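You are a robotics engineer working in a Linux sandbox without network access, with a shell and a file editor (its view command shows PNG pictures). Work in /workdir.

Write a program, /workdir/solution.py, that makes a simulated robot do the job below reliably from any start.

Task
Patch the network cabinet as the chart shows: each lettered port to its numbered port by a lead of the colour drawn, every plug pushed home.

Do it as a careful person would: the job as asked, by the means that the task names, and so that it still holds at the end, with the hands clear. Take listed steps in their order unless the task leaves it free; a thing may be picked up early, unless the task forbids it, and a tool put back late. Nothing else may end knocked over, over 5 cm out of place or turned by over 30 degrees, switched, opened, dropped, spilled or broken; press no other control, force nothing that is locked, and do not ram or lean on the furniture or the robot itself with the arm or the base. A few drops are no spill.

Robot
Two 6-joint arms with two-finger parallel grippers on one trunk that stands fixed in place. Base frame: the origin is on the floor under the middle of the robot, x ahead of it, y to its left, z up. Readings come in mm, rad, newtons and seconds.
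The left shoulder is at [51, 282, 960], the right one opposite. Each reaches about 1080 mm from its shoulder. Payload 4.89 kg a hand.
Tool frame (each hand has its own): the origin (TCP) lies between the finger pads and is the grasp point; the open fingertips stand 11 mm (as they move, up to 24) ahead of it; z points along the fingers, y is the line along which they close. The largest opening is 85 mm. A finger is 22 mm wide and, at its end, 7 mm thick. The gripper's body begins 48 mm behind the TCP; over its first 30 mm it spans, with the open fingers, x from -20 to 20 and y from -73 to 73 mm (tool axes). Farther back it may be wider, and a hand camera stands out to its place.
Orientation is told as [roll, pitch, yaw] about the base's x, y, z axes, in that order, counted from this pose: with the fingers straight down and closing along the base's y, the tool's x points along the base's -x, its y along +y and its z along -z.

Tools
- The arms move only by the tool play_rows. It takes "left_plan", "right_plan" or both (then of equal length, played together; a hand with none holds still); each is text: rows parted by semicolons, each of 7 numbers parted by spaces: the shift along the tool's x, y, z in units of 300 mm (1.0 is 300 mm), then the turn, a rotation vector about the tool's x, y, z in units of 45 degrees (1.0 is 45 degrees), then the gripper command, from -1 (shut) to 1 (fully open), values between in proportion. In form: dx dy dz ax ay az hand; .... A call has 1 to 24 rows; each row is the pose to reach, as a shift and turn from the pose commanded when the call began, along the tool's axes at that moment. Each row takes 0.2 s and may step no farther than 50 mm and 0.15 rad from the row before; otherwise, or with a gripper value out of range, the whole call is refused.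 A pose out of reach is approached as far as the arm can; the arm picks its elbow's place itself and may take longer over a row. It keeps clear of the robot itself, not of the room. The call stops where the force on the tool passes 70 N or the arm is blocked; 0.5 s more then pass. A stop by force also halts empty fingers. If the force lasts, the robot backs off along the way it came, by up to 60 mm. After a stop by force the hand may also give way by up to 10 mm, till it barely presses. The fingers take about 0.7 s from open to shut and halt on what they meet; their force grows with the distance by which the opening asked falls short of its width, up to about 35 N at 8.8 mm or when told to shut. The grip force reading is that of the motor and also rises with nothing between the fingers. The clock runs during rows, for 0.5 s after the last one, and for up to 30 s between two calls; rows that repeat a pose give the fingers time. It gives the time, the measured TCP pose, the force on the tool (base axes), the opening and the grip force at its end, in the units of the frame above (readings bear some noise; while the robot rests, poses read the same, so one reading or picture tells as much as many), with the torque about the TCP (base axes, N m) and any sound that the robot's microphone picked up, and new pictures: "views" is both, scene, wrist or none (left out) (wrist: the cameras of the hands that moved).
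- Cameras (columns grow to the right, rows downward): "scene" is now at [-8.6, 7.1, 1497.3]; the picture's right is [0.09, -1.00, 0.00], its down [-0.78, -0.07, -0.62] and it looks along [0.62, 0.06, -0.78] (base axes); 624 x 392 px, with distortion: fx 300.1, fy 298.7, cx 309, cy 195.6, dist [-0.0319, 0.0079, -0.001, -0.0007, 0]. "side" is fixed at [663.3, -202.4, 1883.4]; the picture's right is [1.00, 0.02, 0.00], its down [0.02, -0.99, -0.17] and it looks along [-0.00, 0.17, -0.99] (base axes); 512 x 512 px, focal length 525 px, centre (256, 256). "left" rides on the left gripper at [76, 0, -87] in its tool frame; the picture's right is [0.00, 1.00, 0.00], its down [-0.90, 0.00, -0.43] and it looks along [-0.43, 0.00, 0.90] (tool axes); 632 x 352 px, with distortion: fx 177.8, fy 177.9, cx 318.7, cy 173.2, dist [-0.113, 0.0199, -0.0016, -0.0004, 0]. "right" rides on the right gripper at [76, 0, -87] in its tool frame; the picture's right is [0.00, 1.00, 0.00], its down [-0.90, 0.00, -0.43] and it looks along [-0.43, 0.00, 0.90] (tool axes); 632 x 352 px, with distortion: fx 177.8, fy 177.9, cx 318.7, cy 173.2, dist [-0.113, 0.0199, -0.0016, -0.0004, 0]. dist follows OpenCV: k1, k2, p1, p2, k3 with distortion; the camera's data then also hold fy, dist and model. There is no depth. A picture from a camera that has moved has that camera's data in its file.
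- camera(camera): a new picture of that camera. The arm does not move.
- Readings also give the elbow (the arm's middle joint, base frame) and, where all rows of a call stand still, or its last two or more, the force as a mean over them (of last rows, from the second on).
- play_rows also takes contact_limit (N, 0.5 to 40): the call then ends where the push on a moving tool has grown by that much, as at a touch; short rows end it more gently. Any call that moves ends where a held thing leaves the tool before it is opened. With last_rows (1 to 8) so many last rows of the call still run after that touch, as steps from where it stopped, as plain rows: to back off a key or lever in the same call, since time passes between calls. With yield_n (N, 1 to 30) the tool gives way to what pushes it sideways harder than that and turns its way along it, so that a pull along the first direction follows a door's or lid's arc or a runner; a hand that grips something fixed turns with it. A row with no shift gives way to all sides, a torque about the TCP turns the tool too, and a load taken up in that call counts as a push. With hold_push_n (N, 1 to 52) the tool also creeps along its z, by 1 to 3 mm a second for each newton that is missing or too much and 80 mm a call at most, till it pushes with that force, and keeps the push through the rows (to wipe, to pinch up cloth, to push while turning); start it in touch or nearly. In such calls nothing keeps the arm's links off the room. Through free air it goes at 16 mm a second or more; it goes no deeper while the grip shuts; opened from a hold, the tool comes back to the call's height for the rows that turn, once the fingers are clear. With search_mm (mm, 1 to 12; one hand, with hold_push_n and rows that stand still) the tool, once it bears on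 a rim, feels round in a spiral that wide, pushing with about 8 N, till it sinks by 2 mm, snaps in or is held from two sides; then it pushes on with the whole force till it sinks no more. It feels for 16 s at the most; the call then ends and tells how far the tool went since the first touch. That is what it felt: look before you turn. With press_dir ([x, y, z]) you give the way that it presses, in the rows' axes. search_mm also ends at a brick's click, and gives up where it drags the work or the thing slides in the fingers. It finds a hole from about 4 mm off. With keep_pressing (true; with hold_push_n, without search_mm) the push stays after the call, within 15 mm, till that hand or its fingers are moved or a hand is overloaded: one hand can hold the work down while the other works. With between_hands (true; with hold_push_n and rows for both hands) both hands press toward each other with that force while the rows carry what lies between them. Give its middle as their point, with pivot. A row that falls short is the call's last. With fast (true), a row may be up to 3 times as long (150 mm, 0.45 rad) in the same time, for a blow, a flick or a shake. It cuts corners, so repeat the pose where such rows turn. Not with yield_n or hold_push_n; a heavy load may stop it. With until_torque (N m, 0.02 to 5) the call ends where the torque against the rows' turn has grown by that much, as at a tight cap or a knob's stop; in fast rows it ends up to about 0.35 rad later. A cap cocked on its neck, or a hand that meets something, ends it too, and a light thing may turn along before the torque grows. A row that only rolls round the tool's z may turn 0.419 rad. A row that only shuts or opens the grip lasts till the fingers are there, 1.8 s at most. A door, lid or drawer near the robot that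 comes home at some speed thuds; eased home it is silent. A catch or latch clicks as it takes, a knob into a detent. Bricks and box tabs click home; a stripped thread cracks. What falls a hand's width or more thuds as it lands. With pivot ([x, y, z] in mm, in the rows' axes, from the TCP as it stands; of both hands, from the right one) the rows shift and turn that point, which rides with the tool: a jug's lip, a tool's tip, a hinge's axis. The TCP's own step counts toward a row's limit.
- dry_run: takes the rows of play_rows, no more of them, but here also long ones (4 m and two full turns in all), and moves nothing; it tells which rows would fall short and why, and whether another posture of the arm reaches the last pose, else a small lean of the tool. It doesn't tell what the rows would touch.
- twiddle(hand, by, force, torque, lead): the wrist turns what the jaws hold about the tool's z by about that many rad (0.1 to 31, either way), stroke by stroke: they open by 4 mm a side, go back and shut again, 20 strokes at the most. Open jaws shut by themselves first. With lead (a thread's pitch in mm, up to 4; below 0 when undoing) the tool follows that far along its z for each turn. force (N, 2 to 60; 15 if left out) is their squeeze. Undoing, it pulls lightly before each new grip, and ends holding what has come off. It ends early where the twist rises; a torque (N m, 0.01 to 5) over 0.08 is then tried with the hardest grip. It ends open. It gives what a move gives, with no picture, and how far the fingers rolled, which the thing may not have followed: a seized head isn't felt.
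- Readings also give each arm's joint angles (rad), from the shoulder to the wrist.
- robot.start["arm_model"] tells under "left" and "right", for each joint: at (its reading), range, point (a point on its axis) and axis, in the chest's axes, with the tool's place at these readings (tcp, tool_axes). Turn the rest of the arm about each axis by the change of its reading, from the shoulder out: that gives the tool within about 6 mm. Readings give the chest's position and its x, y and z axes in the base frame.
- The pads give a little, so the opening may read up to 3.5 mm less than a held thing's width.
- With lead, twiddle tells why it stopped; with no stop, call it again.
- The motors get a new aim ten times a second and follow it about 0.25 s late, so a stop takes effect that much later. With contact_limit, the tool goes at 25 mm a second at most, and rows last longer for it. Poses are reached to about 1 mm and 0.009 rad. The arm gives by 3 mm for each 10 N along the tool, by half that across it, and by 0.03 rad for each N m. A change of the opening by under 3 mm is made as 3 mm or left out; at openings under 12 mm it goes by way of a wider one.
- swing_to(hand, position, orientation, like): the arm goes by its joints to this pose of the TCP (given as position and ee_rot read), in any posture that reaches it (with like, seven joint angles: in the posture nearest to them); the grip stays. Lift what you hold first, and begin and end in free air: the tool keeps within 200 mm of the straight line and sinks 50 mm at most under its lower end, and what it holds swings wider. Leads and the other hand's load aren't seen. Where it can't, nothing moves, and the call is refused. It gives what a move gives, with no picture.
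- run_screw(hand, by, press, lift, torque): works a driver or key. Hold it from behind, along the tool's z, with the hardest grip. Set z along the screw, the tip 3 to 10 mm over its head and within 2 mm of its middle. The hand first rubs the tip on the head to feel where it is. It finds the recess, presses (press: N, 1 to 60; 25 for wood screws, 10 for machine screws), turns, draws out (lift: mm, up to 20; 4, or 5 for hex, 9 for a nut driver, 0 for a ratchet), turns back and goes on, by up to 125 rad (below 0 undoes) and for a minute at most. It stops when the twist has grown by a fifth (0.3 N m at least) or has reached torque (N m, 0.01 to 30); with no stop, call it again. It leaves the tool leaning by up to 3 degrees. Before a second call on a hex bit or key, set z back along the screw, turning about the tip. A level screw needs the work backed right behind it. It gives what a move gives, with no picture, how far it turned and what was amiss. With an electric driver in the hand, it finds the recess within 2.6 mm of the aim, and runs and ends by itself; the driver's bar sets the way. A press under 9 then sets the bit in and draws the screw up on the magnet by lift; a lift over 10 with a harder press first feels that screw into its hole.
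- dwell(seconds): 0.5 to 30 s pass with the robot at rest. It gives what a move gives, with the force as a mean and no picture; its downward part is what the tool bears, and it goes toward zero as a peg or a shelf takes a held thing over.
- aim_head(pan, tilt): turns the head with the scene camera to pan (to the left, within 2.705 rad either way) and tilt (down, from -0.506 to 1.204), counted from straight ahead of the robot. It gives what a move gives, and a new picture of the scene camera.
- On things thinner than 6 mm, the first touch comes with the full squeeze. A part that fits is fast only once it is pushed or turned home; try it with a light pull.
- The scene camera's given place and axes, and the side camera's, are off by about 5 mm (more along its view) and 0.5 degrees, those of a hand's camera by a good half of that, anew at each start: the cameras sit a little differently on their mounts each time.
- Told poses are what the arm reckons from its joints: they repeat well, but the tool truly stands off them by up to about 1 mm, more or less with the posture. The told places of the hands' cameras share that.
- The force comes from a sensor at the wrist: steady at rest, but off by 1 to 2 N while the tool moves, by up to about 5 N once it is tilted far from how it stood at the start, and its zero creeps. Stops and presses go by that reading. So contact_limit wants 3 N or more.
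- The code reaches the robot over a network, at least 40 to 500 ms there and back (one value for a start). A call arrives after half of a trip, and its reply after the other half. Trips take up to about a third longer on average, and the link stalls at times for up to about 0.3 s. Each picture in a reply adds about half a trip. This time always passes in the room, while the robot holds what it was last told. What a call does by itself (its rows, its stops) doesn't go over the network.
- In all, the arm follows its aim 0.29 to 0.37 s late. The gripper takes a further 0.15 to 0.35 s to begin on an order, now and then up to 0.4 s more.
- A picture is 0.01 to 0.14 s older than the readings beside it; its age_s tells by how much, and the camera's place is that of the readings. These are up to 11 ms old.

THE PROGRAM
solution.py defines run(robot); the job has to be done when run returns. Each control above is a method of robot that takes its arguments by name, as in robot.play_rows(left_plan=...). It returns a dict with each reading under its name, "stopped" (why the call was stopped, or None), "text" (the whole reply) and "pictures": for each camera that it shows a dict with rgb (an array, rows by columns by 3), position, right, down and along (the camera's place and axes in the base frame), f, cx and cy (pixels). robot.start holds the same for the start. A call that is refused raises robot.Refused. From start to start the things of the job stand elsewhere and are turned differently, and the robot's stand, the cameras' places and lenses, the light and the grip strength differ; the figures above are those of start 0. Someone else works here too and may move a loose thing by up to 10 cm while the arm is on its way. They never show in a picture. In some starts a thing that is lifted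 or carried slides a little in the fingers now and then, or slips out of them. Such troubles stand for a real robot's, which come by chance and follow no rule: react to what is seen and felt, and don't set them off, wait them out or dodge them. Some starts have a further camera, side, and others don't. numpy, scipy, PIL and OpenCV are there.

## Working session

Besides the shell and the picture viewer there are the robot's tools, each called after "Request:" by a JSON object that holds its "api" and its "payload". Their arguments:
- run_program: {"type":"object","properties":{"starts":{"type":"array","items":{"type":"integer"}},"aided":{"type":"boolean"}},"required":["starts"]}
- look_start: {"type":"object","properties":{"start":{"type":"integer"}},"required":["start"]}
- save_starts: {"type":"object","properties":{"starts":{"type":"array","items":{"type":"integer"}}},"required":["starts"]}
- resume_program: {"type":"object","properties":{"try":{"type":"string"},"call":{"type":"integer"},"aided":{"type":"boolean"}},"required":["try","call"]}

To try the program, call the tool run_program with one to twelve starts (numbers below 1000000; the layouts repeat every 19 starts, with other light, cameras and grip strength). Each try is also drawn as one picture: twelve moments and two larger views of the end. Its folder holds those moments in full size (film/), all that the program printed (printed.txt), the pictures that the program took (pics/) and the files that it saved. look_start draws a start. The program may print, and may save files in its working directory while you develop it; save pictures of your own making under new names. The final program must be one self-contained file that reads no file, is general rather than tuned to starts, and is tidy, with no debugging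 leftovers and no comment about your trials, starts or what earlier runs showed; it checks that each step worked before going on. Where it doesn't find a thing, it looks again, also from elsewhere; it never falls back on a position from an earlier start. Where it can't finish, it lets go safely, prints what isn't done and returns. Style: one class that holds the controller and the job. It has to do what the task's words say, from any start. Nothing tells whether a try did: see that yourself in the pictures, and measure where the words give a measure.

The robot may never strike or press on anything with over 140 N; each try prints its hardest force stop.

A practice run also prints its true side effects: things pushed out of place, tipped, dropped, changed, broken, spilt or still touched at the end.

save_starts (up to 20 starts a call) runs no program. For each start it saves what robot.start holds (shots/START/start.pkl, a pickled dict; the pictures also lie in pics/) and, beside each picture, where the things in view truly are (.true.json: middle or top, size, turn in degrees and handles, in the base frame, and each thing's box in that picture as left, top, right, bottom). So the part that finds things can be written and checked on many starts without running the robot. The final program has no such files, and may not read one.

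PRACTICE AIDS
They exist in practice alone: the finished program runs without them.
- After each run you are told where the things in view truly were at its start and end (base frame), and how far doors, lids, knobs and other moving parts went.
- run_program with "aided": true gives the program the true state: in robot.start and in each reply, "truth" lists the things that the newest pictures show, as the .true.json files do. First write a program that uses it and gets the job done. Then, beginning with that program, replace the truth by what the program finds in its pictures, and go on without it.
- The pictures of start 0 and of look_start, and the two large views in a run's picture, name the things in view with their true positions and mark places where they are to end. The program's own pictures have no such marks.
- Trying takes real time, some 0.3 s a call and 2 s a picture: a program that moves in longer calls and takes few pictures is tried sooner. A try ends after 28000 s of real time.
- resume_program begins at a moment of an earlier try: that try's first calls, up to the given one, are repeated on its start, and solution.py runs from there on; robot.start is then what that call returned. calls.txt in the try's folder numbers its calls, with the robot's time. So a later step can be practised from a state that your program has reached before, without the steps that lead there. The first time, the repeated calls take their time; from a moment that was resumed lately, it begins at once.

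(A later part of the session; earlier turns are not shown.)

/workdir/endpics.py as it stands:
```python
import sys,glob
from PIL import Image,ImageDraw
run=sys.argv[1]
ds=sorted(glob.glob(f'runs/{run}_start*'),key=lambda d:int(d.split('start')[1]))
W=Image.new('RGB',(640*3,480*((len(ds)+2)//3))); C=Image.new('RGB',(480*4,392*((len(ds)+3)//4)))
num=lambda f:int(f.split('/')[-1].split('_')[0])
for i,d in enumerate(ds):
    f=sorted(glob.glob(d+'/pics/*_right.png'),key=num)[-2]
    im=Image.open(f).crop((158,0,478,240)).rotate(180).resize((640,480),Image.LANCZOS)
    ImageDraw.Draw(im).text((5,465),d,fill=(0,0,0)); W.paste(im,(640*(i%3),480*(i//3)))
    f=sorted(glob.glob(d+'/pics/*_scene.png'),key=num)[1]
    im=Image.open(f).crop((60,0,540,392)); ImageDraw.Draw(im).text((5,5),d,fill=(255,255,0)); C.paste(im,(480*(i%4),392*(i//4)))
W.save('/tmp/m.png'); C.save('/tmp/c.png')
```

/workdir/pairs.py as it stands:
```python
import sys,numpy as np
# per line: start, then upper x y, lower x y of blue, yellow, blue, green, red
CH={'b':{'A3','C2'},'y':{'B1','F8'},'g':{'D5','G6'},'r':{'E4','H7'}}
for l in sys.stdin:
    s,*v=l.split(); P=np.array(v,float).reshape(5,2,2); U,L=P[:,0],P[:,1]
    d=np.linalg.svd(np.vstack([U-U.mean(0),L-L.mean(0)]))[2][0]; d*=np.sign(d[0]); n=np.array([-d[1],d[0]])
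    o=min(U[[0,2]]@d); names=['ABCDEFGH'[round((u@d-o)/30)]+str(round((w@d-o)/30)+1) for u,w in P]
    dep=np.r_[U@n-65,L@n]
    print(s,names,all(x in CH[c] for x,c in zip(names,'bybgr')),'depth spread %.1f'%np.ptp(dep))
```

View /tmp/m.png

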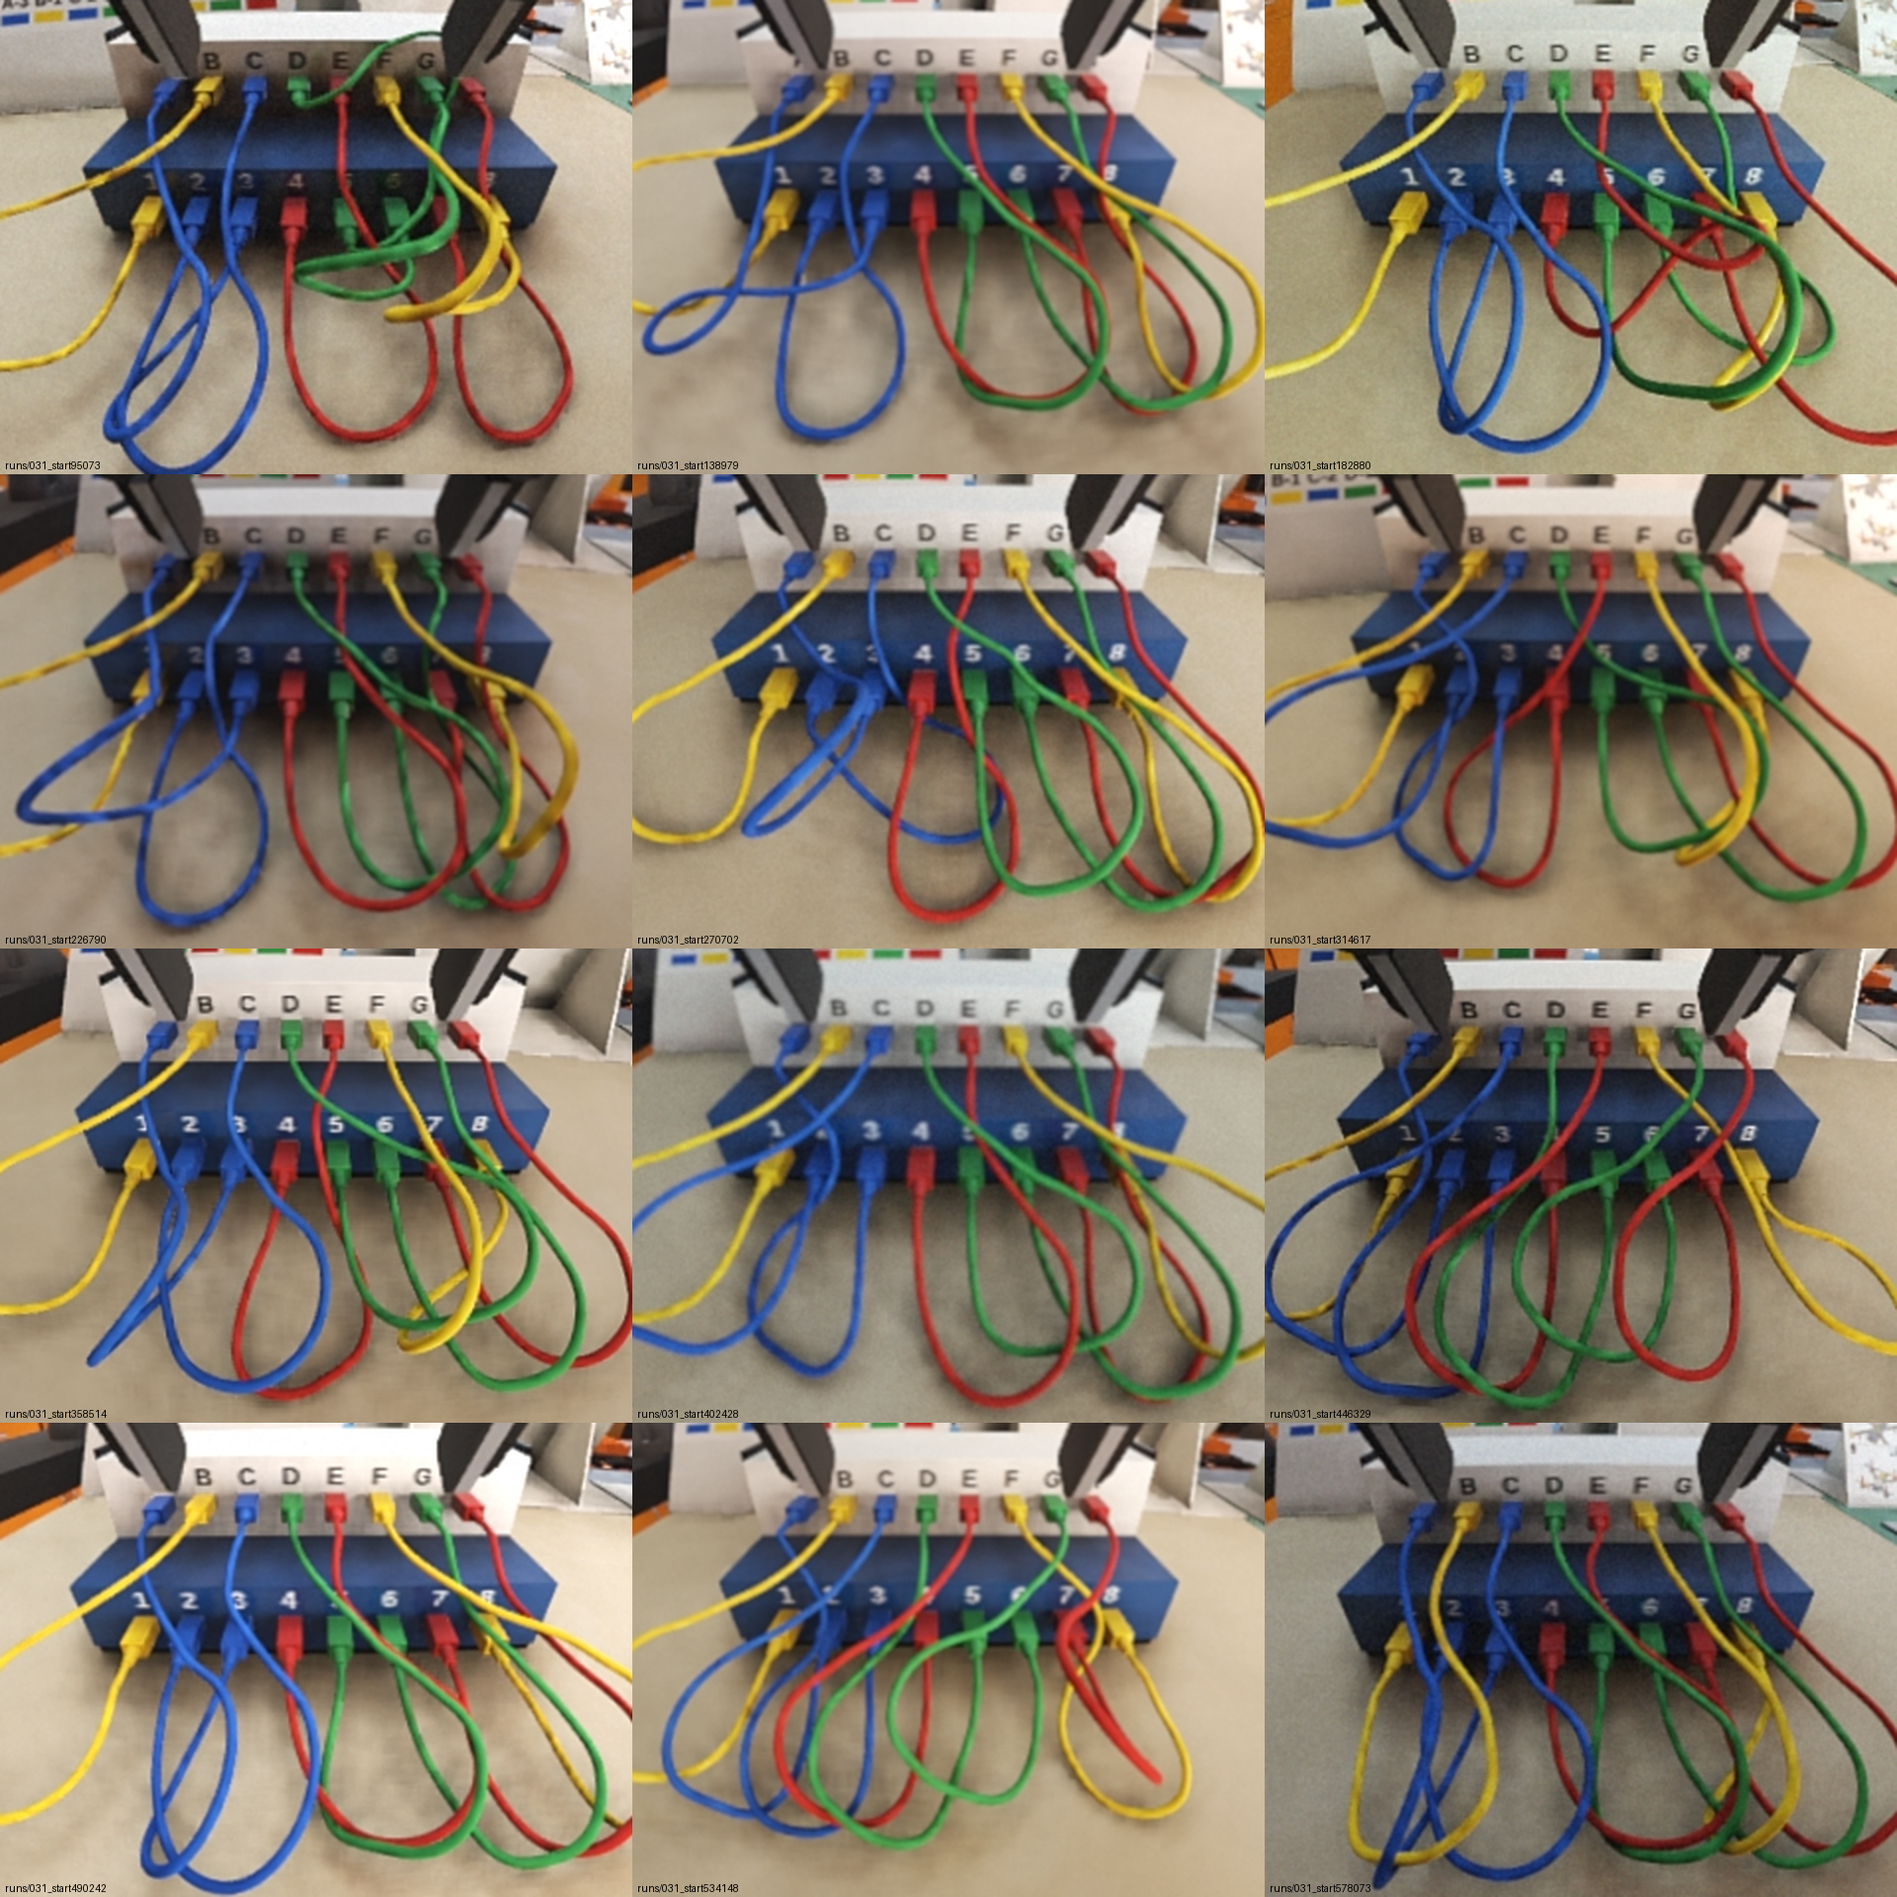

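Request:
{"api": "run_program", "payload": {"starts": [608002,646007,684010,722011,760012,798014,836018,874016,912013,931015,950005,988008]}}

```text
start 608002: the program ran to its end; ended at 1433 s after 618 calls; force stops 0; side effects: none; picture: runs/032_start608002/film.png
truly, at the start (base frame, mm): blue patch lead middle [451.0, -136.0, 745.0]; blue plug middle [546.0, -150.0, 748.0], turned -96.0 degrees; blue plug middle [551.0, -106.0, 748.0], turned -97.0 degrees; yellow patch lead middle [998.0, -187.0, 744.0]; yellow plug middle [906.0, -147.0, 748.0], turned 54.0 degrees; yellow plug middle [932.0, -112.0, 748.0], turned 54.0 degrees; blue patch lead middle [334.0, -121.0, 745.0]; blue plug middle [434.0, -104.0, 748.0], turned -68.0 degrees; blue plug middle [417.0, -63.0, 748.0], turned -68.0 degrees; green patch lead middle [887.0, -79.0, 745.0]; green plug middle [784.0, -99.0, 748.0], turned 71.0 degrees; green plug middle [799.0, -58.0, 748.0], turned 70.0 degrees; red patch lead middle [325.0, -2.0, 745.0]; red plug middle [425.0, -19.0, 748.0], turned -87.0 degrees; red plug middle [423.0, 25.0, 748.0], turned -87.0 degrees; yellow patch lead middle [955.0, 18.0, 745.0]
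truly, at the end (base frame, mm): blue patch lead middle [604.0, -43.0, 794.0]; blue plug middle [584.0, 68.0, 832.0], turned -2.0 degrees; blue plug middle [549.0, 6.0, 777.0], turned -3.0 degrees; yellow patch lead middle [679.0, -57.0, 803.0]; yellow plug middle [729.0, -6.0, 777.0], turned -4.0 degrees; yellow plug middle [673.0, 63.0, 832.0], turned -4.0 degrees; blue patch lead middle [561.0, -44.0, 814.0]; blue plug middle [524.0, 73.0, 832.0], turned -2.0 degrees; blue plug middle [578.0, 4.0, 777.0], turned -6.0 degrees; green patch lead middle [674.0, -9.0, 816.0]; green plug middle [639.0, 0.0, 777.0], turned -4.0 degrees; green plug middle [614.0, 67.0, 832.0], turned -2.0 degrees; red patch lead middle [633.0, -58.0, 802.0]; red plug middle [643.0, 65.0, 832.0], turned -5.0 degrees; red plug middle [608.0, 1.0, 777.0], turned -6.0 degrees; yellow patch lead middle [497.0, -37.0, 803.0]

start 646007: the program ran to its end; ended at 1222 s after 547 calls; force stops 0; side effects: none; picture: runs/032_start646007/film.png
truly, at the start (base frame, mm): blue patch lead middle [416.0, -12.0, 745.0]; blue plug middle [487.0, -85.0, 748.0], turned -123.0 degrees; blue plug middle [511.0, -48.0, 748.0], turned -123.0 degrees; yellow patch lead middle [828.0, -336.0, 745.0]; yellow plug middle [742.0, -284.0, 748.0], turned 46.0 degrees; yellow plug middle [772.0, -252.0, 748.0], turned 46.0 degrees; blue patch lead middle [435.0, 115.0, 745.0]; blue plug middle [466.0, 18.0, 748.0], turned -149.0 degrees; blue plug middle [504.0, 40.0, 748.0], turned -150.0 degrees; green patch lead middle [893.0, -302.0, 745.0]; green plug middle [817.0, -236.0, 748.0], turned 37.0 degrees; green plug middle [852.0, -210.0, 748.0], turned 37.0 degrees; red patch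 lead middle [474.0, 223.0, 745.0]; red plug middle [491.0, 124.0, 748.0], turned -157.0 degrees; red plug middle [532.0, 141.0, 748.0], turned -158.0 degrees; yellow patch lead middle [852.0, -164.0, 748.0]
truly, at the end (base frame, mm): blue patch lead middle [620.0, -19.0, 777.0]; blue plug middle [663.0, -2.0, 777.0], turned -34.0 degrees; blue plug middle [652.0, 85.0, 832.0], turned -33.0 degrees; yellow patch lead middle [749.0, -125.0, 796.0]; yellow plug middle [785.0, -89.0, 777.0], turned -36.0 degrees; yellow plug middle [774.0, -1.0, 832.0], turned -35.0 degrees; blue patch lead middle [599.0, -21.0, 811.0]; blue plug middle [638.0, 15.0, 777.0], turned -34.0 degrees; blue plug middle [700.0, 51.0, 832.0], turned -38.0 degrees; green patch lead middle [689.0, -84.0, 794.0]; green plug middle [711.0, -37.0, 777.0], turned -38.0 degrees; green plug middle [725.0, 33.0, 832.0], turned -34.0 degrees; red patch lead middle [689.0, -85.0, 792.0]; red plug middle [749.0, 16.0, 832.0], turned -37.0 degrees; red plug middle [687.0, -20.0, 777.0], turned -36.0 degrees; yellow patch lead middle [577.0, -6.0, 807.0]

start 684010: the program ran to its end; ended at 1296 s after 571 calls; force stops 0; side effects: none; picture: runs/032_start684010/film.png
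truly, at the start (base frame, mm): blue patch lead middle [311.0, 77.0, 745.0]; blue plug middle [360.0, -12.0, 748.0], turned -140.0 degrees; blue plug middle [392.0, 17.0, 748.0], turned -136.0 degrees; yellow patch lead middle [774.0, -304.0, 745.0]; yellow plug middle [679.0, -284.0, 748.0], turned 73.0 degrees; yellow plug middle [692.0, -242.0, 748.0], turned 73.0 degrees; blue patch lead middle [375.0, 108.0, 745.0]; blue plug middle [440.0, 27.0, 748.0], turned -130.0 degrees; blue plug middle [463.0, 65.0, 748.0], turned -129.0 degrees; green patch lead middle [888.0, -314.0, 745.0]; green plug middle [794.0, -276.0, 748.0], turned 55.0 degrees; green plug middle [819.0, -240.0, 748.0], turned 55.0 degrees; red patch lead middle [420.0, 181.0, 745.0]; red plug middle [486.0, 105.0, 748.0], turned -126.0 degrees; red plug middle [513.0, 140.0, 748.0], turned -126.0 degrees; yellow patch lead middle [941.0, -256.0, 745.0]
truly, at the end (base frame, mm): blue patch lead middle [579.0, -122.0, 803.0]; blue plug middle [596.0, 3.0, 832.0], turned -17.0 degrees; blue plug middle [630.0, -78.0, 777.0], turned -22.0 degrees; yellow patch lead middle [582.0, -123.0, 800.0]; yellow plug middle [574.0, -58.0, 777.0], turned -19.0 degrees; yellow plug middle [624.0, -8.0, 832.0], turned -17.0 degrees; blue patch lead middle [619.0, -131.0, 791.0]; blue plug middle [652.0, -16.0, 832.0], turned -18.0 degrees; blue plug middle [601.0, -68.0, 777.0], turned -21.0 degrees; green patch lead middle [685.0, -147.0, 794.0]; green plug middle [686.0, -98.0, 777.0], turned -22.0 degrees; green plug middle [681.0, -26.0, 832.0], turned -18.0 degrees; red patch lead middle [674.0, -149.0, 789.0]; red plug middle [708.0, -36.0, 832.0], turned -21.0 degrees; red plug middle [658.0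, -88.0, 777.0], turned -21.0 degrees; yellow patch lead middle [745.0, -171.0, 792.0]

start 722011: the program ran to its end; ended at 1330 s after 567 calls; force stops 0; side effects: none; picture: runs/032_start722011/film.png
truly, at the start (base frame, mm): blue patch lead middle [389.0, -125.0, 745.0]; blue plug middle [484.0, -156.0, 748.0], turned -99.0 degrees; blue plug middle [491.0, -112.0, 748.0], turned -99.0 degrees; yellow patch lead middle [916.0, -192.0, 745.0]; yellow plug middle [816.0, -193.0, 748.0], turned 78.0 degrees; yellow plug middle [825.0, -150.0, 748.0], turned 78.0 degrees; blue patch lead middle [272.0, -51.0, 745.0]; blue plug middle [366.0, -90.0, 748.0], turned -99.0 degrees; blue plug middle [373.0, -46.0, 748.0], turned -99.0 degrees; green patch lead middle [944.0, -100.0, 745.0]; green plug middle [844.0, -117.0, 748.0], turned 87.0 degrees; green plug middle [846.0, -73.0, 748.0], turned 87.0 degrees; red patch lead middle [288.0, 13.0, 745.0]; red plug middle [386.0, -13.0, 748.0], turned -92.0 degrees; red plug middle [387.0, 31.0, 748.0], turned -92.0 degrees; yellow patch lead middle [982.0, -24.0, 745.0]
truly, at the end (base frame, mm): blue patch lead middle [575.0, -125.0, 775.0]; blue plug middle [595.0, -18.0, 832.0], turned -11.0 degrees; blue plug middle [555.0, -78.0, 777.0], turned -11.0 degrees; yellow patch lead middle [510.0, -124.0, 812.0]; yellow plug middle [565.0, -14.0, 832.0], turned -11.0 degrees; yellow plug middle [527.0, -74.0, 777.0], turned -7.0 degrees; blue patch lead middle [545.0, -130.0, 815.0]; blue plug middle [536.0, -9.0, 832.0], turned -8.0 degrees; blue plug middle [586.0, -82.0, 777.0], turned -9.0 degrees; green patch lead middle [643.0, -143.0, 793.0]; green plug middle [644.0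, -91.0, 777.0], turned -11.0 degrees; green plug middle [626.0, -23.0, 832.0], turned -7.0 degrees; red patch lead middle [648.0, -143.0, 788.0]; red plug middle [654.0, -28.0, 832.0], turned -11.0 degrees; red plug middle [615.0, -87.0, 777.0], turned -8.0 degrees; yellow patch lead middle [708.0, -156.0, 797.0]

start 760012: the program ran to its end; ended at 1392 s after 588 calls; force stops 0; side effects: none; picture: runs/032_start760012/film.png
truly, at the start (base frame, mm): blue patch lead middle [433.0, -24.0, 745.0]; blue plug middle [505.0, -95.0, 748.0], turned -122.0 degrees; blue plug middle [529.0, -58.0, 748.0], turned -122.0 degrees; yellow patch lead middle [787.0, -283.0, 745.0]; yellow plug middle [708.0, -222.0, 748.0], turned 42.0 degrees; yellow plug middle [741.0, -192.0, 748.0], turned 42.0 degrees; blue patch lead middle [526.0, 72.0, 751.0]; blue plug middle [565.0, -19.0, 748.0], turned -145.0 degrees; blue plug middle [602.0, 6.0, 748.0], turned -145.0 degrees; green patch lead middle [897.0, -327.0, 745.0]; green plug middle [817.0, -264.0, 748.0], turned 40.0 degrees; green plug middle [851.0, -236.0, 748.0], turned 40.0 degrees; red patch lead middle [417.0, 150.0, 745.0]; red plug middle [490.0, 80.0, 748.0], turned -121.0 degrees; red plug middle [513.0, 118.0, 748.0], turned -121.0 degrees; yellow patch lead middle [973.0, -253.0, 747.0]
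truly, at the end (base frame, mm): blue patch lead middle [638.0, -58.0, 800.0]; blue plug middle [674.0, 63.0, 832.0], turned -35.0 degrees; blue plug middle [680.0, -25.0, 777.0], turned -40.0 degrees; yellow patch lead middle [592.0, -18.0, 809.0]; yellow plug middle [697.0, 45.0, 832.0], turned -40.0 degrees; yellow plug middle [634.0, 11.0, 777.0], turned -36.0 degrees; blue patch lead middle [653.0, -74.0, 791.0]; blue plug middle [721.0, 26.0, 832.0], turned -35.0 degrees; blue plug middle [657.0, -7.0, 777.0], turned -36.0 degrees; green patch lead middle [705.0, -107.0, 793.0]; green plug middle [728.0, -62.0, 777.0], turned -40.0 degrees; green plug middle [745.0, 8.0, 832.0], turned -36.0 degrees; red patch lead middle [704.0, -108.0, 792.0]; red plug middle [768.0, -10.0, 832.0], turned -40.0 degrees; red plug middle [705.0, -43.0, 777.0], turned -38.0 degrees; yellow patch lead middle [740.0, -141.0, 805.0]

start 798014: the program ran to its end; ended at 1511 s after 586 calls; force stops 0; side effects: none; picture: runs/032_start798014/film.png
truly, at the start (base frame, mm): blue patch lead middle [467.0, -89.0, 745.0]; blue plug middle [558.0, -132.0, 748.0], turned -102.0 degrees; blue plug middle [568.0, -89.0, 748.0], turned -102.0 degrees; yellow patch lead middle [783.0, -310.0, 745.0]; yellow plug middle [711.0, -245.0, 748.0], turned 45.0 degrees; yellow plug middle [743.0, -214.0, 748.0], turned 45.0 degrees; blue patch lead middle [445.0, 78.0, 745.0]; blue plug middle [519.0, 8.0, 748.0], turned -120.0 degrees; blue plug middle [541.0, 46.0, 748.0], turned -120.0 degrees; green patch lead middle [913.0, -302.0, 745.0]; green plug middle [813.0, -285.0, 748.0], turned 68.0 degrees; green plug middle [830.0, -244.0, 748.0], turned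 68.0 degrees; red patch lead middle [491.0, 172.0, 745.0]; red plug middle [548.0, 88.0, 748.0], turned -133.0 degrees; red plug middle [578.0, 120.0, 748.0], turned -133.0 degrees; yellow patch lead middle [994.0, -281.0, 745.0]
truly, at the end (base frame, mm): blue patch lead middle [619.0, -108.0, 793.0]; blue plug middle [696.0, -17.0, 832.0], turned -42.0 degrees; blue plug middle [629.0, -42.0, 777.0], turned -44.0 degrees; yellow patch lead middle [561.0, -30.0, 814.0]; yellow plug middle [674.0, 6.0, 832.0], turned -46.0 degrees; yellow plug middle [608.0, -21.0, 777.0], turned -42.0 degrees; blue patch lead middle [601.0, -88.0, 804.0]; blue plug middle [653.0, 26.0, 832.0], turned -42.0 degrees; blue plug middle [650.0, -61.0, 777.0], turned -46.0 degrees; green patch lead middle [672.0, -149.0, 796.0]; green plug middle [693.0, -103.0, 777.0], turned -46.0 degrees; green plug middle [718.0, -37.0, 832.0], turned -41.0 degrees; red patch lead middle [661.0, -145.0, 791.0]; red plug middle [738.0, -57.0, 832.0], turned -46.0 degrees; red plug middle [672.0, -82.0, 777.0], turned -45.0 degrees; yellow patch lead middle [691.0, -180.0, 799.0]
A lead slipped out of the fingers.

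start 836018: the program ran to its end; ended at 1579 s after 653 calls; force stops 0; side effects: none; picture: runs/032_start836018/film.png
truly, at the start (base frame, mm): blue patch lead middle [426.0, -123.0, 745.0]; blue plug middle [507.0, -146.0, 748.0], turned -118.0 degrees; blue plug middle [528.0, -107.0, 748.0], turned -118.0 degrees; yellow patch lead middle [865.0, -70.0, 745.0]; yellow plug middle [768.0, -97.0, 748.0], turned 93.0 degrees; yellow plug middle [766.0, -53.0, 748.0], turned 93.0 degrees; blue patch lead middle [304.0, -76.0, 745.0]; blue plug middle [402.0, -103.0, 748.0], turned -93.0 degrees; blue plug middle [404.0, -59.0, 748.0], turned -93.0 degrees; green patch lead middle [950.0, -97.0, 746.0]; green plug middle [851.0, -119.0, 748.0], turned 90.0 degrees; green plug middle [852.0, -75.0, 748.0], turned 90.0 degrees; red patch lead middle [330.0, 1.0, 745.0]; red plug middle [429.0, -12.0, 748.0], turned -85.0 degrees; red plug middle [426.0, 31.0, 748.0], turned -85.0 degrees; yellow patch lead middle [950.0, -13.0, 745.0]
truly, at the end (base frame, mm): blue patch lead middle [633.0, 6.0, 788.0]; blue plug middle [593.0, 88.0, 832.0], turned -3.0 degrees; blue plug middle [558.0, 26.0, 777.0], turned -3.0 degrees; yellow patch lead middle [556.0, -23.0, 779.0]; yellow plug middle [527.0, 28.0, 777.0], turned -6.0 degrees; yellow plug middle [563.0, 91.0, 832.0], turned -3.0 degrees; blue patch lead middle [541.0, -24.0, 827.0]; blue plug middle [533.0, 93.0, 832.0], turned -3.0 degrees; blue plug middle [587.0, 24.0, 777.0], turned -6.0 degrees; green patch lead middle [650.0, -33.0, 791.0]; green plug middle [646.0, 19.0, 777.0], turned -7.0 degrees; green plug middle [623.0, 86.0, 832.0], turned -3.0 degrees; red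 patch lead middle [654.0, -33.0, 791.0]; red plug middle [652.0, 83.0, 832.0], turned -6.0 degrees; red plug middle [617.0, 21.0, 777.0], turned -4.0 degrees; yellow patch lead middle [714.0, -41.0, 799.0]

start 874016: the program ran to its end; ended at 1515 s after 631 calls; force stops 0; side effects: none; picture: runs/032_start874016/film.png
truly, at the start (base frame, mm): blue patch lead middle [320.0, -117.0, 745.0]; blue plug middle [419.0, -142.0, 748.0], turned -91.0 degrees; blue plug middle [419.0, -98.0, 748.0], turned -91.0 degrees; yellow patch lead middle [996.0, -188.0, 745.0]; yellow plug middle [895.0, -188.0, 748.0], turned 78.0 degrees; yellow plug middle [905.0, -145.0, 748.0], turned 77.0 degrees; blue patch lead middle [440.0, -72.0, 745.0]; blue plug middle [543.0, -90.0, 748.0], turned -72.0 degrees; blue plug middle [530.0, -48.0, 748.0], turned -72.0 degrees; green patch lead middle [873.0, -119.0, 745.0]; green plug middle [768.0, -121.0, 748.0], turned 58.0 degrees; green plug middle [792.0, -83.0, 748.0], turned 58.0 degrees; red patch lead middle [327.0, 80.0, 746.0]; red plug middle [404.0, 23.0, 748.0], turned -112.0 degrees; red plug middle [428.0, 54.0, 748.0], turned -111.0 degrees; yellow patch lead middle [976.0, -20.0, 745.0]
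truly, at the end (base frame, mm): blue patch lead middle [552.0, -49.0, 799.0]; blue plug middle [545.0, 75.0, 832.0], turned -12.0 degrees; blue plug middle [588.0, -2.0, 777.0], turned -15.0 degrees; yellow patch lead middle [714.0, -82.0, 791.0]; yellow plug middle [734.0, -37.0, 777.0], turned -15.0 degrees; yellow plug middle [691.0, 41.0, 832.0], turned -12.0 degrees; blue patch lead middle [569.0, -59.0, 793.0]; blue plug middle [604.0, 60.0, 832.0], turned -11.0 degrees; blue plug middle [560.0, 4.0, 777.0], turned -12.0 degrees; green patch lead middle [690.0, 9.0, 837.0]; green plug middle [647.0, -16.0, 777.0], turned -11.0 degrees; green plug middle [633.0, 54.0, 832.0], turned -12.0 degrees; red patch lead middle [637.0, -64.0, 776.0]; red plug middle [661.0, 47.0, 832.0], turned -14.0 degrees; red plug middle [617.0, -10.0, 777.0], turned -16.0 degrees; yellow patch lead middle [500.0, -28.0, 801.0]
The hand caught on something as it rose.
The hand caught on something as it rose.
The hand caught on something as it rose.

start 912013: the program ran to its end; ended at 1540 s after 632 calls; force stops 0; side effects: none; picture: runs/032_start912013/film.png
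truly, at the start (base frame, mm): blue patch lead middle [460.0, -164.0, 745.0]; blue plug middle [557.0, -132.0, 748.0], turned -59.0 degrees; blue plug middle [534.0, -94.0, 748.0], turned -59.0 degrees; yellow patch lead middle [866.0, -68.0, 746.0]; yellow plug middle [788.0, -112.0, 748.0], turned 126.0 degrees; yellow plug middle [762.0, -77.0, 748.0], turned 126.0 degrees; blue patch lead middle [359.0, -142.0, 745.0]; blue plug middle [459.0, -159.0, 748.0], turned -87.0 degrees; blue plug middle [457.0, -115.0, 748.0], turned -87.0 degrees; green patch lead middle [958.0, -67.0, 745.0]; green plug middle [858.0, -79.0, 748.0], turned 84.0 degrees; green plug middle [862.0, -35.0, 748.0], turned 84.0 degrees; red patch lead middle [347.0, -7.0, 745.0]; red plug middle [447.0, -22.0, 748.0], turned -86.0 degrees; red plug middle [444.0, 22.0, 748.0], turned -86.0 degrees; yellow patch lead middle [974.0, 64.0, 745.0]
truly, at the end (base frame, mm): blue patch lead middle [620.0, -102.0, 782.0]; blue plug middle [608.0, 15.0, 832.0], turned 6.0 degrees; blue plug middle [582.0, -51.0, 777.0], turned 3.0 degrees; yellow patch lead middle [519.0, -83.0, 807.0]; yellow plug middle [577.0, 12.0, 832.0], turned 2.0 degrees; yellow plug middle [553.0, -54.0, 777.0], turned 6.0 degrees; blue patch lead middle [621.0, -90.0, 792.0]; blue plug middle [548.0, 11.0, 832.0], turned 7.0 degrees; blue plug middle [612.0, -50.0, 777.0], turned 2.0 degrees; green patch lead middle [689.0, -89.0, 788.0]; green plug middle [672.0, -44.0, 777.0], turned 2.0 degrees; green plug middle [638.0, 18.0, 832.0], turned 6.0 degrees; red patch lead middle [683.0, -94.0, 784.0]; red plug middle [667.0, 20.0, 832.0], turned 3.0 degrees; red plug middle [642.0, -47.0, 777.0], turned 3.0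 degrees; yellow patch lead middle [753.0, -89.0, 794.0]

start 931015: the program ran to its end; ended at 1986 s after 754 calls; force stops 0; side effects: none; picture: runs/032_start931015/film.png
truly, at the start (base frame, mm): blue patch lead middle [451.0, -152.0, 745.0]; blue plug middle [552.0, -160.0, 748.0], turned -82.0 degrees; blue plug middle [545.0, -117.0, 748.0], turned -82.0 degrees; yellow patch lead middle [970.0, -168.0, 745.0]; yellow plug middle [869.0, -170.0, 748.0], turned 79.0 degrees; yellow plug middle [878.0, -127.0, 748.0], turned 79.0 degrees; blue patch lead middle [313.0, -113.0, 745.0]; blue plug middle [414.0, -119.0, 748.0], turned -82.0 degrees; blue plug middle [407.0, -75.0, 748.0], turned -80.0 degrees; green patch lead middle [799.0, -10.0, 745.0]; green plug middle [738.0, -91.0, 748.0], turned 131.0 degrees; green plug middle [709.0, -58.0, 748.0], turned 131.0 degrees; red patch lead middle [327.0, -39.0, 745.0]; red plug middle [429.0, -31.0, 748.0], turned -72.0 degrees; red plug middle [414.0, 11.0, 748.0], turned -73.0 degrees; yellow patch lead middle [982.0, 33.0, 745.0]
truly, at the end (base frame, mm): blue patch lead middle [533.0, -39.0, 793.0]; blue plug middle [555.0, 4.0, 777.0], turned -3.0 degrees; blue plug middle [589.0, 67.0, 832.0], turned -7.0 degrees; yellow patch lead middle [498.0, -28.0, 790.0]; yellow plug middle [560.0, 70.0, 832.0], turned -6.0 degrees; yellow plug middle [525.0, 7.0, 777.0], turned -4.0 degrees; blue patch lead middle [556.0, -35.0, 777.0]; blue plug middle [585.0, 2.0, 777.0], turned -3.0 degrees; blue plug middle [530.0, 72.0, 832.0], turned -4.0 degrees; green patch lead middle [654.0, -49.0, 804.0]; green plug middle [643.0, -3.0, 777.0], turned -7.0 degrees; green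 plug middle [621.0, 64.0, 832.0], turned -3.0 degrees; red patch lead middle [734.0, -62.0, 786.0]; red plug middle [739.0, 54.0, 832.0], turned -5.0 degrees; red plug middle [703.0, -8.0, 777.0], turned -6.0 degrees; yellow patch lead middle [688.0, -62.0, 800.0]

start 950005: the program ran to its end; ended at 1485 s after 602 calls; force stops 0; side effects: none; picture: runs/032_start950005/film.png
truly, at the start (base frame, mm): blue patch lead middle [424.0, -8.0, 745.0]; blue plug middle [485.0, -89.0, 748.0], turned -130.0 degrees; blue plug middle [514.0, -55.0, 748.0], turned -130.0 degrees; yellow patch lead middle [843.0, -316.0, 745.0]; yellow plug middle [746.0, -286.0, 748.0], turned 61.0 degrees; yellow plug middle [768.0, -248.0, 748.0], turned 61.0 degrees; blue patch lead middle [407.0, 165.0, 746.0]; blue plug middle [407.0, 67.0, 748.0], turned -162.0 degrees; blue plug middle [472.0, 78.0, 748.0], turned -152.0 degrees; green patch lead middle [920.0, -257.0, 745.0]; green plug middle [822.0, -230.0, 748.0], turned 62.0 degrees; green plug middle [843.0, -191.0, 748.0], turned 62.0 degrees; red patch lead middle [442.0, 177.0, 746.0]; red plug middle [518.0, 103.0, 748.0], turned -125.0 degrees; red plug middle [530.0, 143.0, 748.0], turned -127.0 degrees; yellow patch lead middle [939.0, -193.0, 745.0]
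truly, at the end (base frame, mm): blue patch lead middle [571.0, -72.0, 791.0]; blue plug middle [643.0, 23.0, 832.0], turned -40.0 degrees; blue plug middle [577.0, -5.0, 777.0], turned -40.0 degrees; yellow patch lead middle [512.0, -16.0, 809.0]; yellow plug middle [619.0, 44.0, 832.0], turned -44.0 degrees; yellow plug middle [555.0, 16.0, 777.0], turned -40.0 degrees; blue patch lead middle [557.0, -56.0, 801.0]; blue plug middle [598.0, 63.0, 832.0], turned -40.0 degrees; blue plug middle [599.0, -24.0, 777.0], turned -44.0 degrees; green patch lead middle [610.0, -108.0, 815.0]; green plug middle [643.0, -64.0, 777.0], turned -44.0 degrees; green plug middle [666.0, 4.0, 832.0], turned -40.0 degrees; red patch lead middle [618.0, -102.0, 813.0]; red plug middle [686.0, -16.0, 832.0], turned 136.0 degrees; red plug middle [621.0, -44.0, 777.0], turned 136.0 degrees; yellow patch lead middle [666.0, -156.0, 800.0]

start 988008: the program ran to its end; ended at 1689 s after 634 calls; force stops 0; side effects: none; picture: runs/032_start988008/film.png
truly, at the start (base frame, mm): blue patch lead middle [388.0, -153.0, 745.0]; blue plug middle [484.0, -122.0, 748.0], turned -59.0 degrees; blue plug middle [462.0, -84.0, 748.0], turned -59.0 degrees; yellow patch lead middle [993.0, -138.0, 744.0]; yellow plug middle [898.0, -104.0, 748.0], turned 58.0 degrees; yellow plug middle [922.0, -67.0, 748.0], turned 58.0 degrees; blue patch lead middle [288.0, -63.0, 745.0]; blue plug middle [390.0, -57.0, 748.0], turned -75.0 degrees; blue plug middle [376.0, -16.0, 748.0], turned -75.0 degrees; green patch lead middle [812.0, -61.0, 745.0]; green plug middle [724.0, -111.0, 748.0], turned 107.0 degrees; green plug middle [711.0, -69.0, 748.0], turned 107.0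 degrees; red patch lead middle [423.0, -37.0, 745.0]; red plug middle [522.0, -18.0, 748.0], turned -66.0 degrees; red plug middle [504.0, 23.0, 748.0], turned -66.0 degrees; yellow patch lead middle [914.0, 8.0, 745.0]
truly, at the end (base frame, mm): blue patch lead middle [545.0, 18.0, 777.0]; blue plug middle [569.0, 58.0, 777.0], turned 6.0 degrees; blue plug middle [504.0, 119.0, 832.0], turned 5.0 degrees; yellow patch lead middle [713.0, 18.0, 798.0]; yellow plug middle [718.0, 68.0, 777.0], turned 4.0 degrees; yellow plug middle [654.0, 130.0, 832.0], turned 5.0 degrees; blue patch lead middle [524.0, 8.0, 799.0]; blue plug middle [539.0, 56.0, 777.0], turned 5.0 degrees; blue plug middle [563.0, 123.0, 832.0], turned 2.0 degrees; green patch lead middle [647.0, 19.0, 790.0]; green plug middle [627.0, 62.0, 777.0], turned 2.0 degrees; green plug middle [594.0, 125.0, 832.0], turned 6.0 degrees; red patch lead middle [636.0, 11.0, 783.0]; red plug middle [623.0, 127.0, 832.0], turned 3.0 degrees; red plug middle [598.0, 61.0, 777.0], turned 3.0 degrees; yellow patch lead middle [492.0, 8.0, 799.0]
Something was heard to fall.
```

```bash
cd /workdir && cmp solution.py final_v10.py && echo same
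python3 pairs.py <<'E'
608002 584 68 549 6 673 63 729 -6 524 73 578 4 614 67 639 0 643 65 608 1
646007 652 85 663 -2 774 -1 785 -89 700 51 638 15 725 33 711 -37 749 16 687 -20
684010 596 3 630 -78 624 -8 574 -58 652 -16 601 -68 681 -26 686 -98 708 -36 658 -88
722011 595 -18 555 -78 565 -14 527 -74 536 -9 586 -82 626 -23 644 -91 654 -28 615 -87
760012 674 63 680 -25 697 45 634 11 721 26 657 -7 745 8 728 -62 768 -10 705 -43
798014 696 -17 629 -42 674 6 608 -21 653 26 650 -61 718 -37 693 -103 738 -57 672 -82
836018 593 88 558 26 563 91 527 28 533 93 587 24 623 86 646 19 652 83 617 21
874016 545 75 588 -2 691 41 734 -37 604 60 560 4 633 54 647 -16 661 47 617 -10
912013 608 15 582 -51 577 12 553 -54 548 11 612 -50 638 18 672 -44 667 20 642 -47
931015 589 67 555 4 560 70 525 7 530 72 585 2 621 64 643 -3 739 54 703 -8
950005 643 23 577 -5 619 44 555 16 598 63 599 -24 666 4 643 -64 686 -16 621 -44
988008 504 119 569 58 654 130 718 68 563 123 539 56 594 125 627 62 623 127 598 61
E
python3 endpics.py 032; grep -c "" runs/03[12]_*/printed.txt | grep -v ":0"; grep -n "open(\|pickle\|DEV\|truth" solution.py; python3 -c "
import glob; print(sorted({int(d.split('start')[1])%19 for d in glob.glob('runs/03[12]_*')}))"
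```

```text
same
608002 ['C2', 'F8', 'A3', 'D5', 'E4'] True depth spread 1.3
646007 ['A3', 'F8', 'C2', 'D5', 'E4'] True depth spread 0.8
684010 ['A3', 'B1', 'C2', 'D5', 'E4'] True depth spread 1.8
722011 ['C2', 'B1', 'A3', 'D5', 'E4'] True depth spread 1.4
760012 ['A3', 'B1', 'C2', 'D5', 'E4'] True depth spread 1.1
798014 ['C2', 'B1', 'A3', 'D5', 'E4'] True depth spread 1.6
836018 ['C2', 'B1', 'A3', 'D5', 'E4'] True depth spread 1.0
874016 ['A3', 'F8', 'C2', 'D5', 'E4'] True depth spread 1.6
912013 ['C2', 'B1', 'A3', 'D5', 'E4'] True depth spread 1.8
931015 ['C2', 'B1', 'A3', 'D5', 'H7'] True depth spread 1.2
950005 ['C2', 'B1', 'A3', 'D5', 'E4'] True depth spread 1.6
988008 ['A3', 'F8', 'C2', 'D5', 'E4'] True depth spread 1.2
runs/031_start270702/printed.txt:1
runs/031_start358514/printed.txt:1
runs/031_start402428/printed.txt:3
runs/031_start446329/printed.txt:1
runs/031_start95073/printed.txt:1
runs/032_start798014/printed.txt:1
runs/032_start874016/printed.txt:3
runs/032_start988008/printed.txt:1
[0, 1, 2, 3, 4, 5, 6, 7, 8, 9, 10, 11, 12, 13, 14, 15, 16, 17, 18]
```

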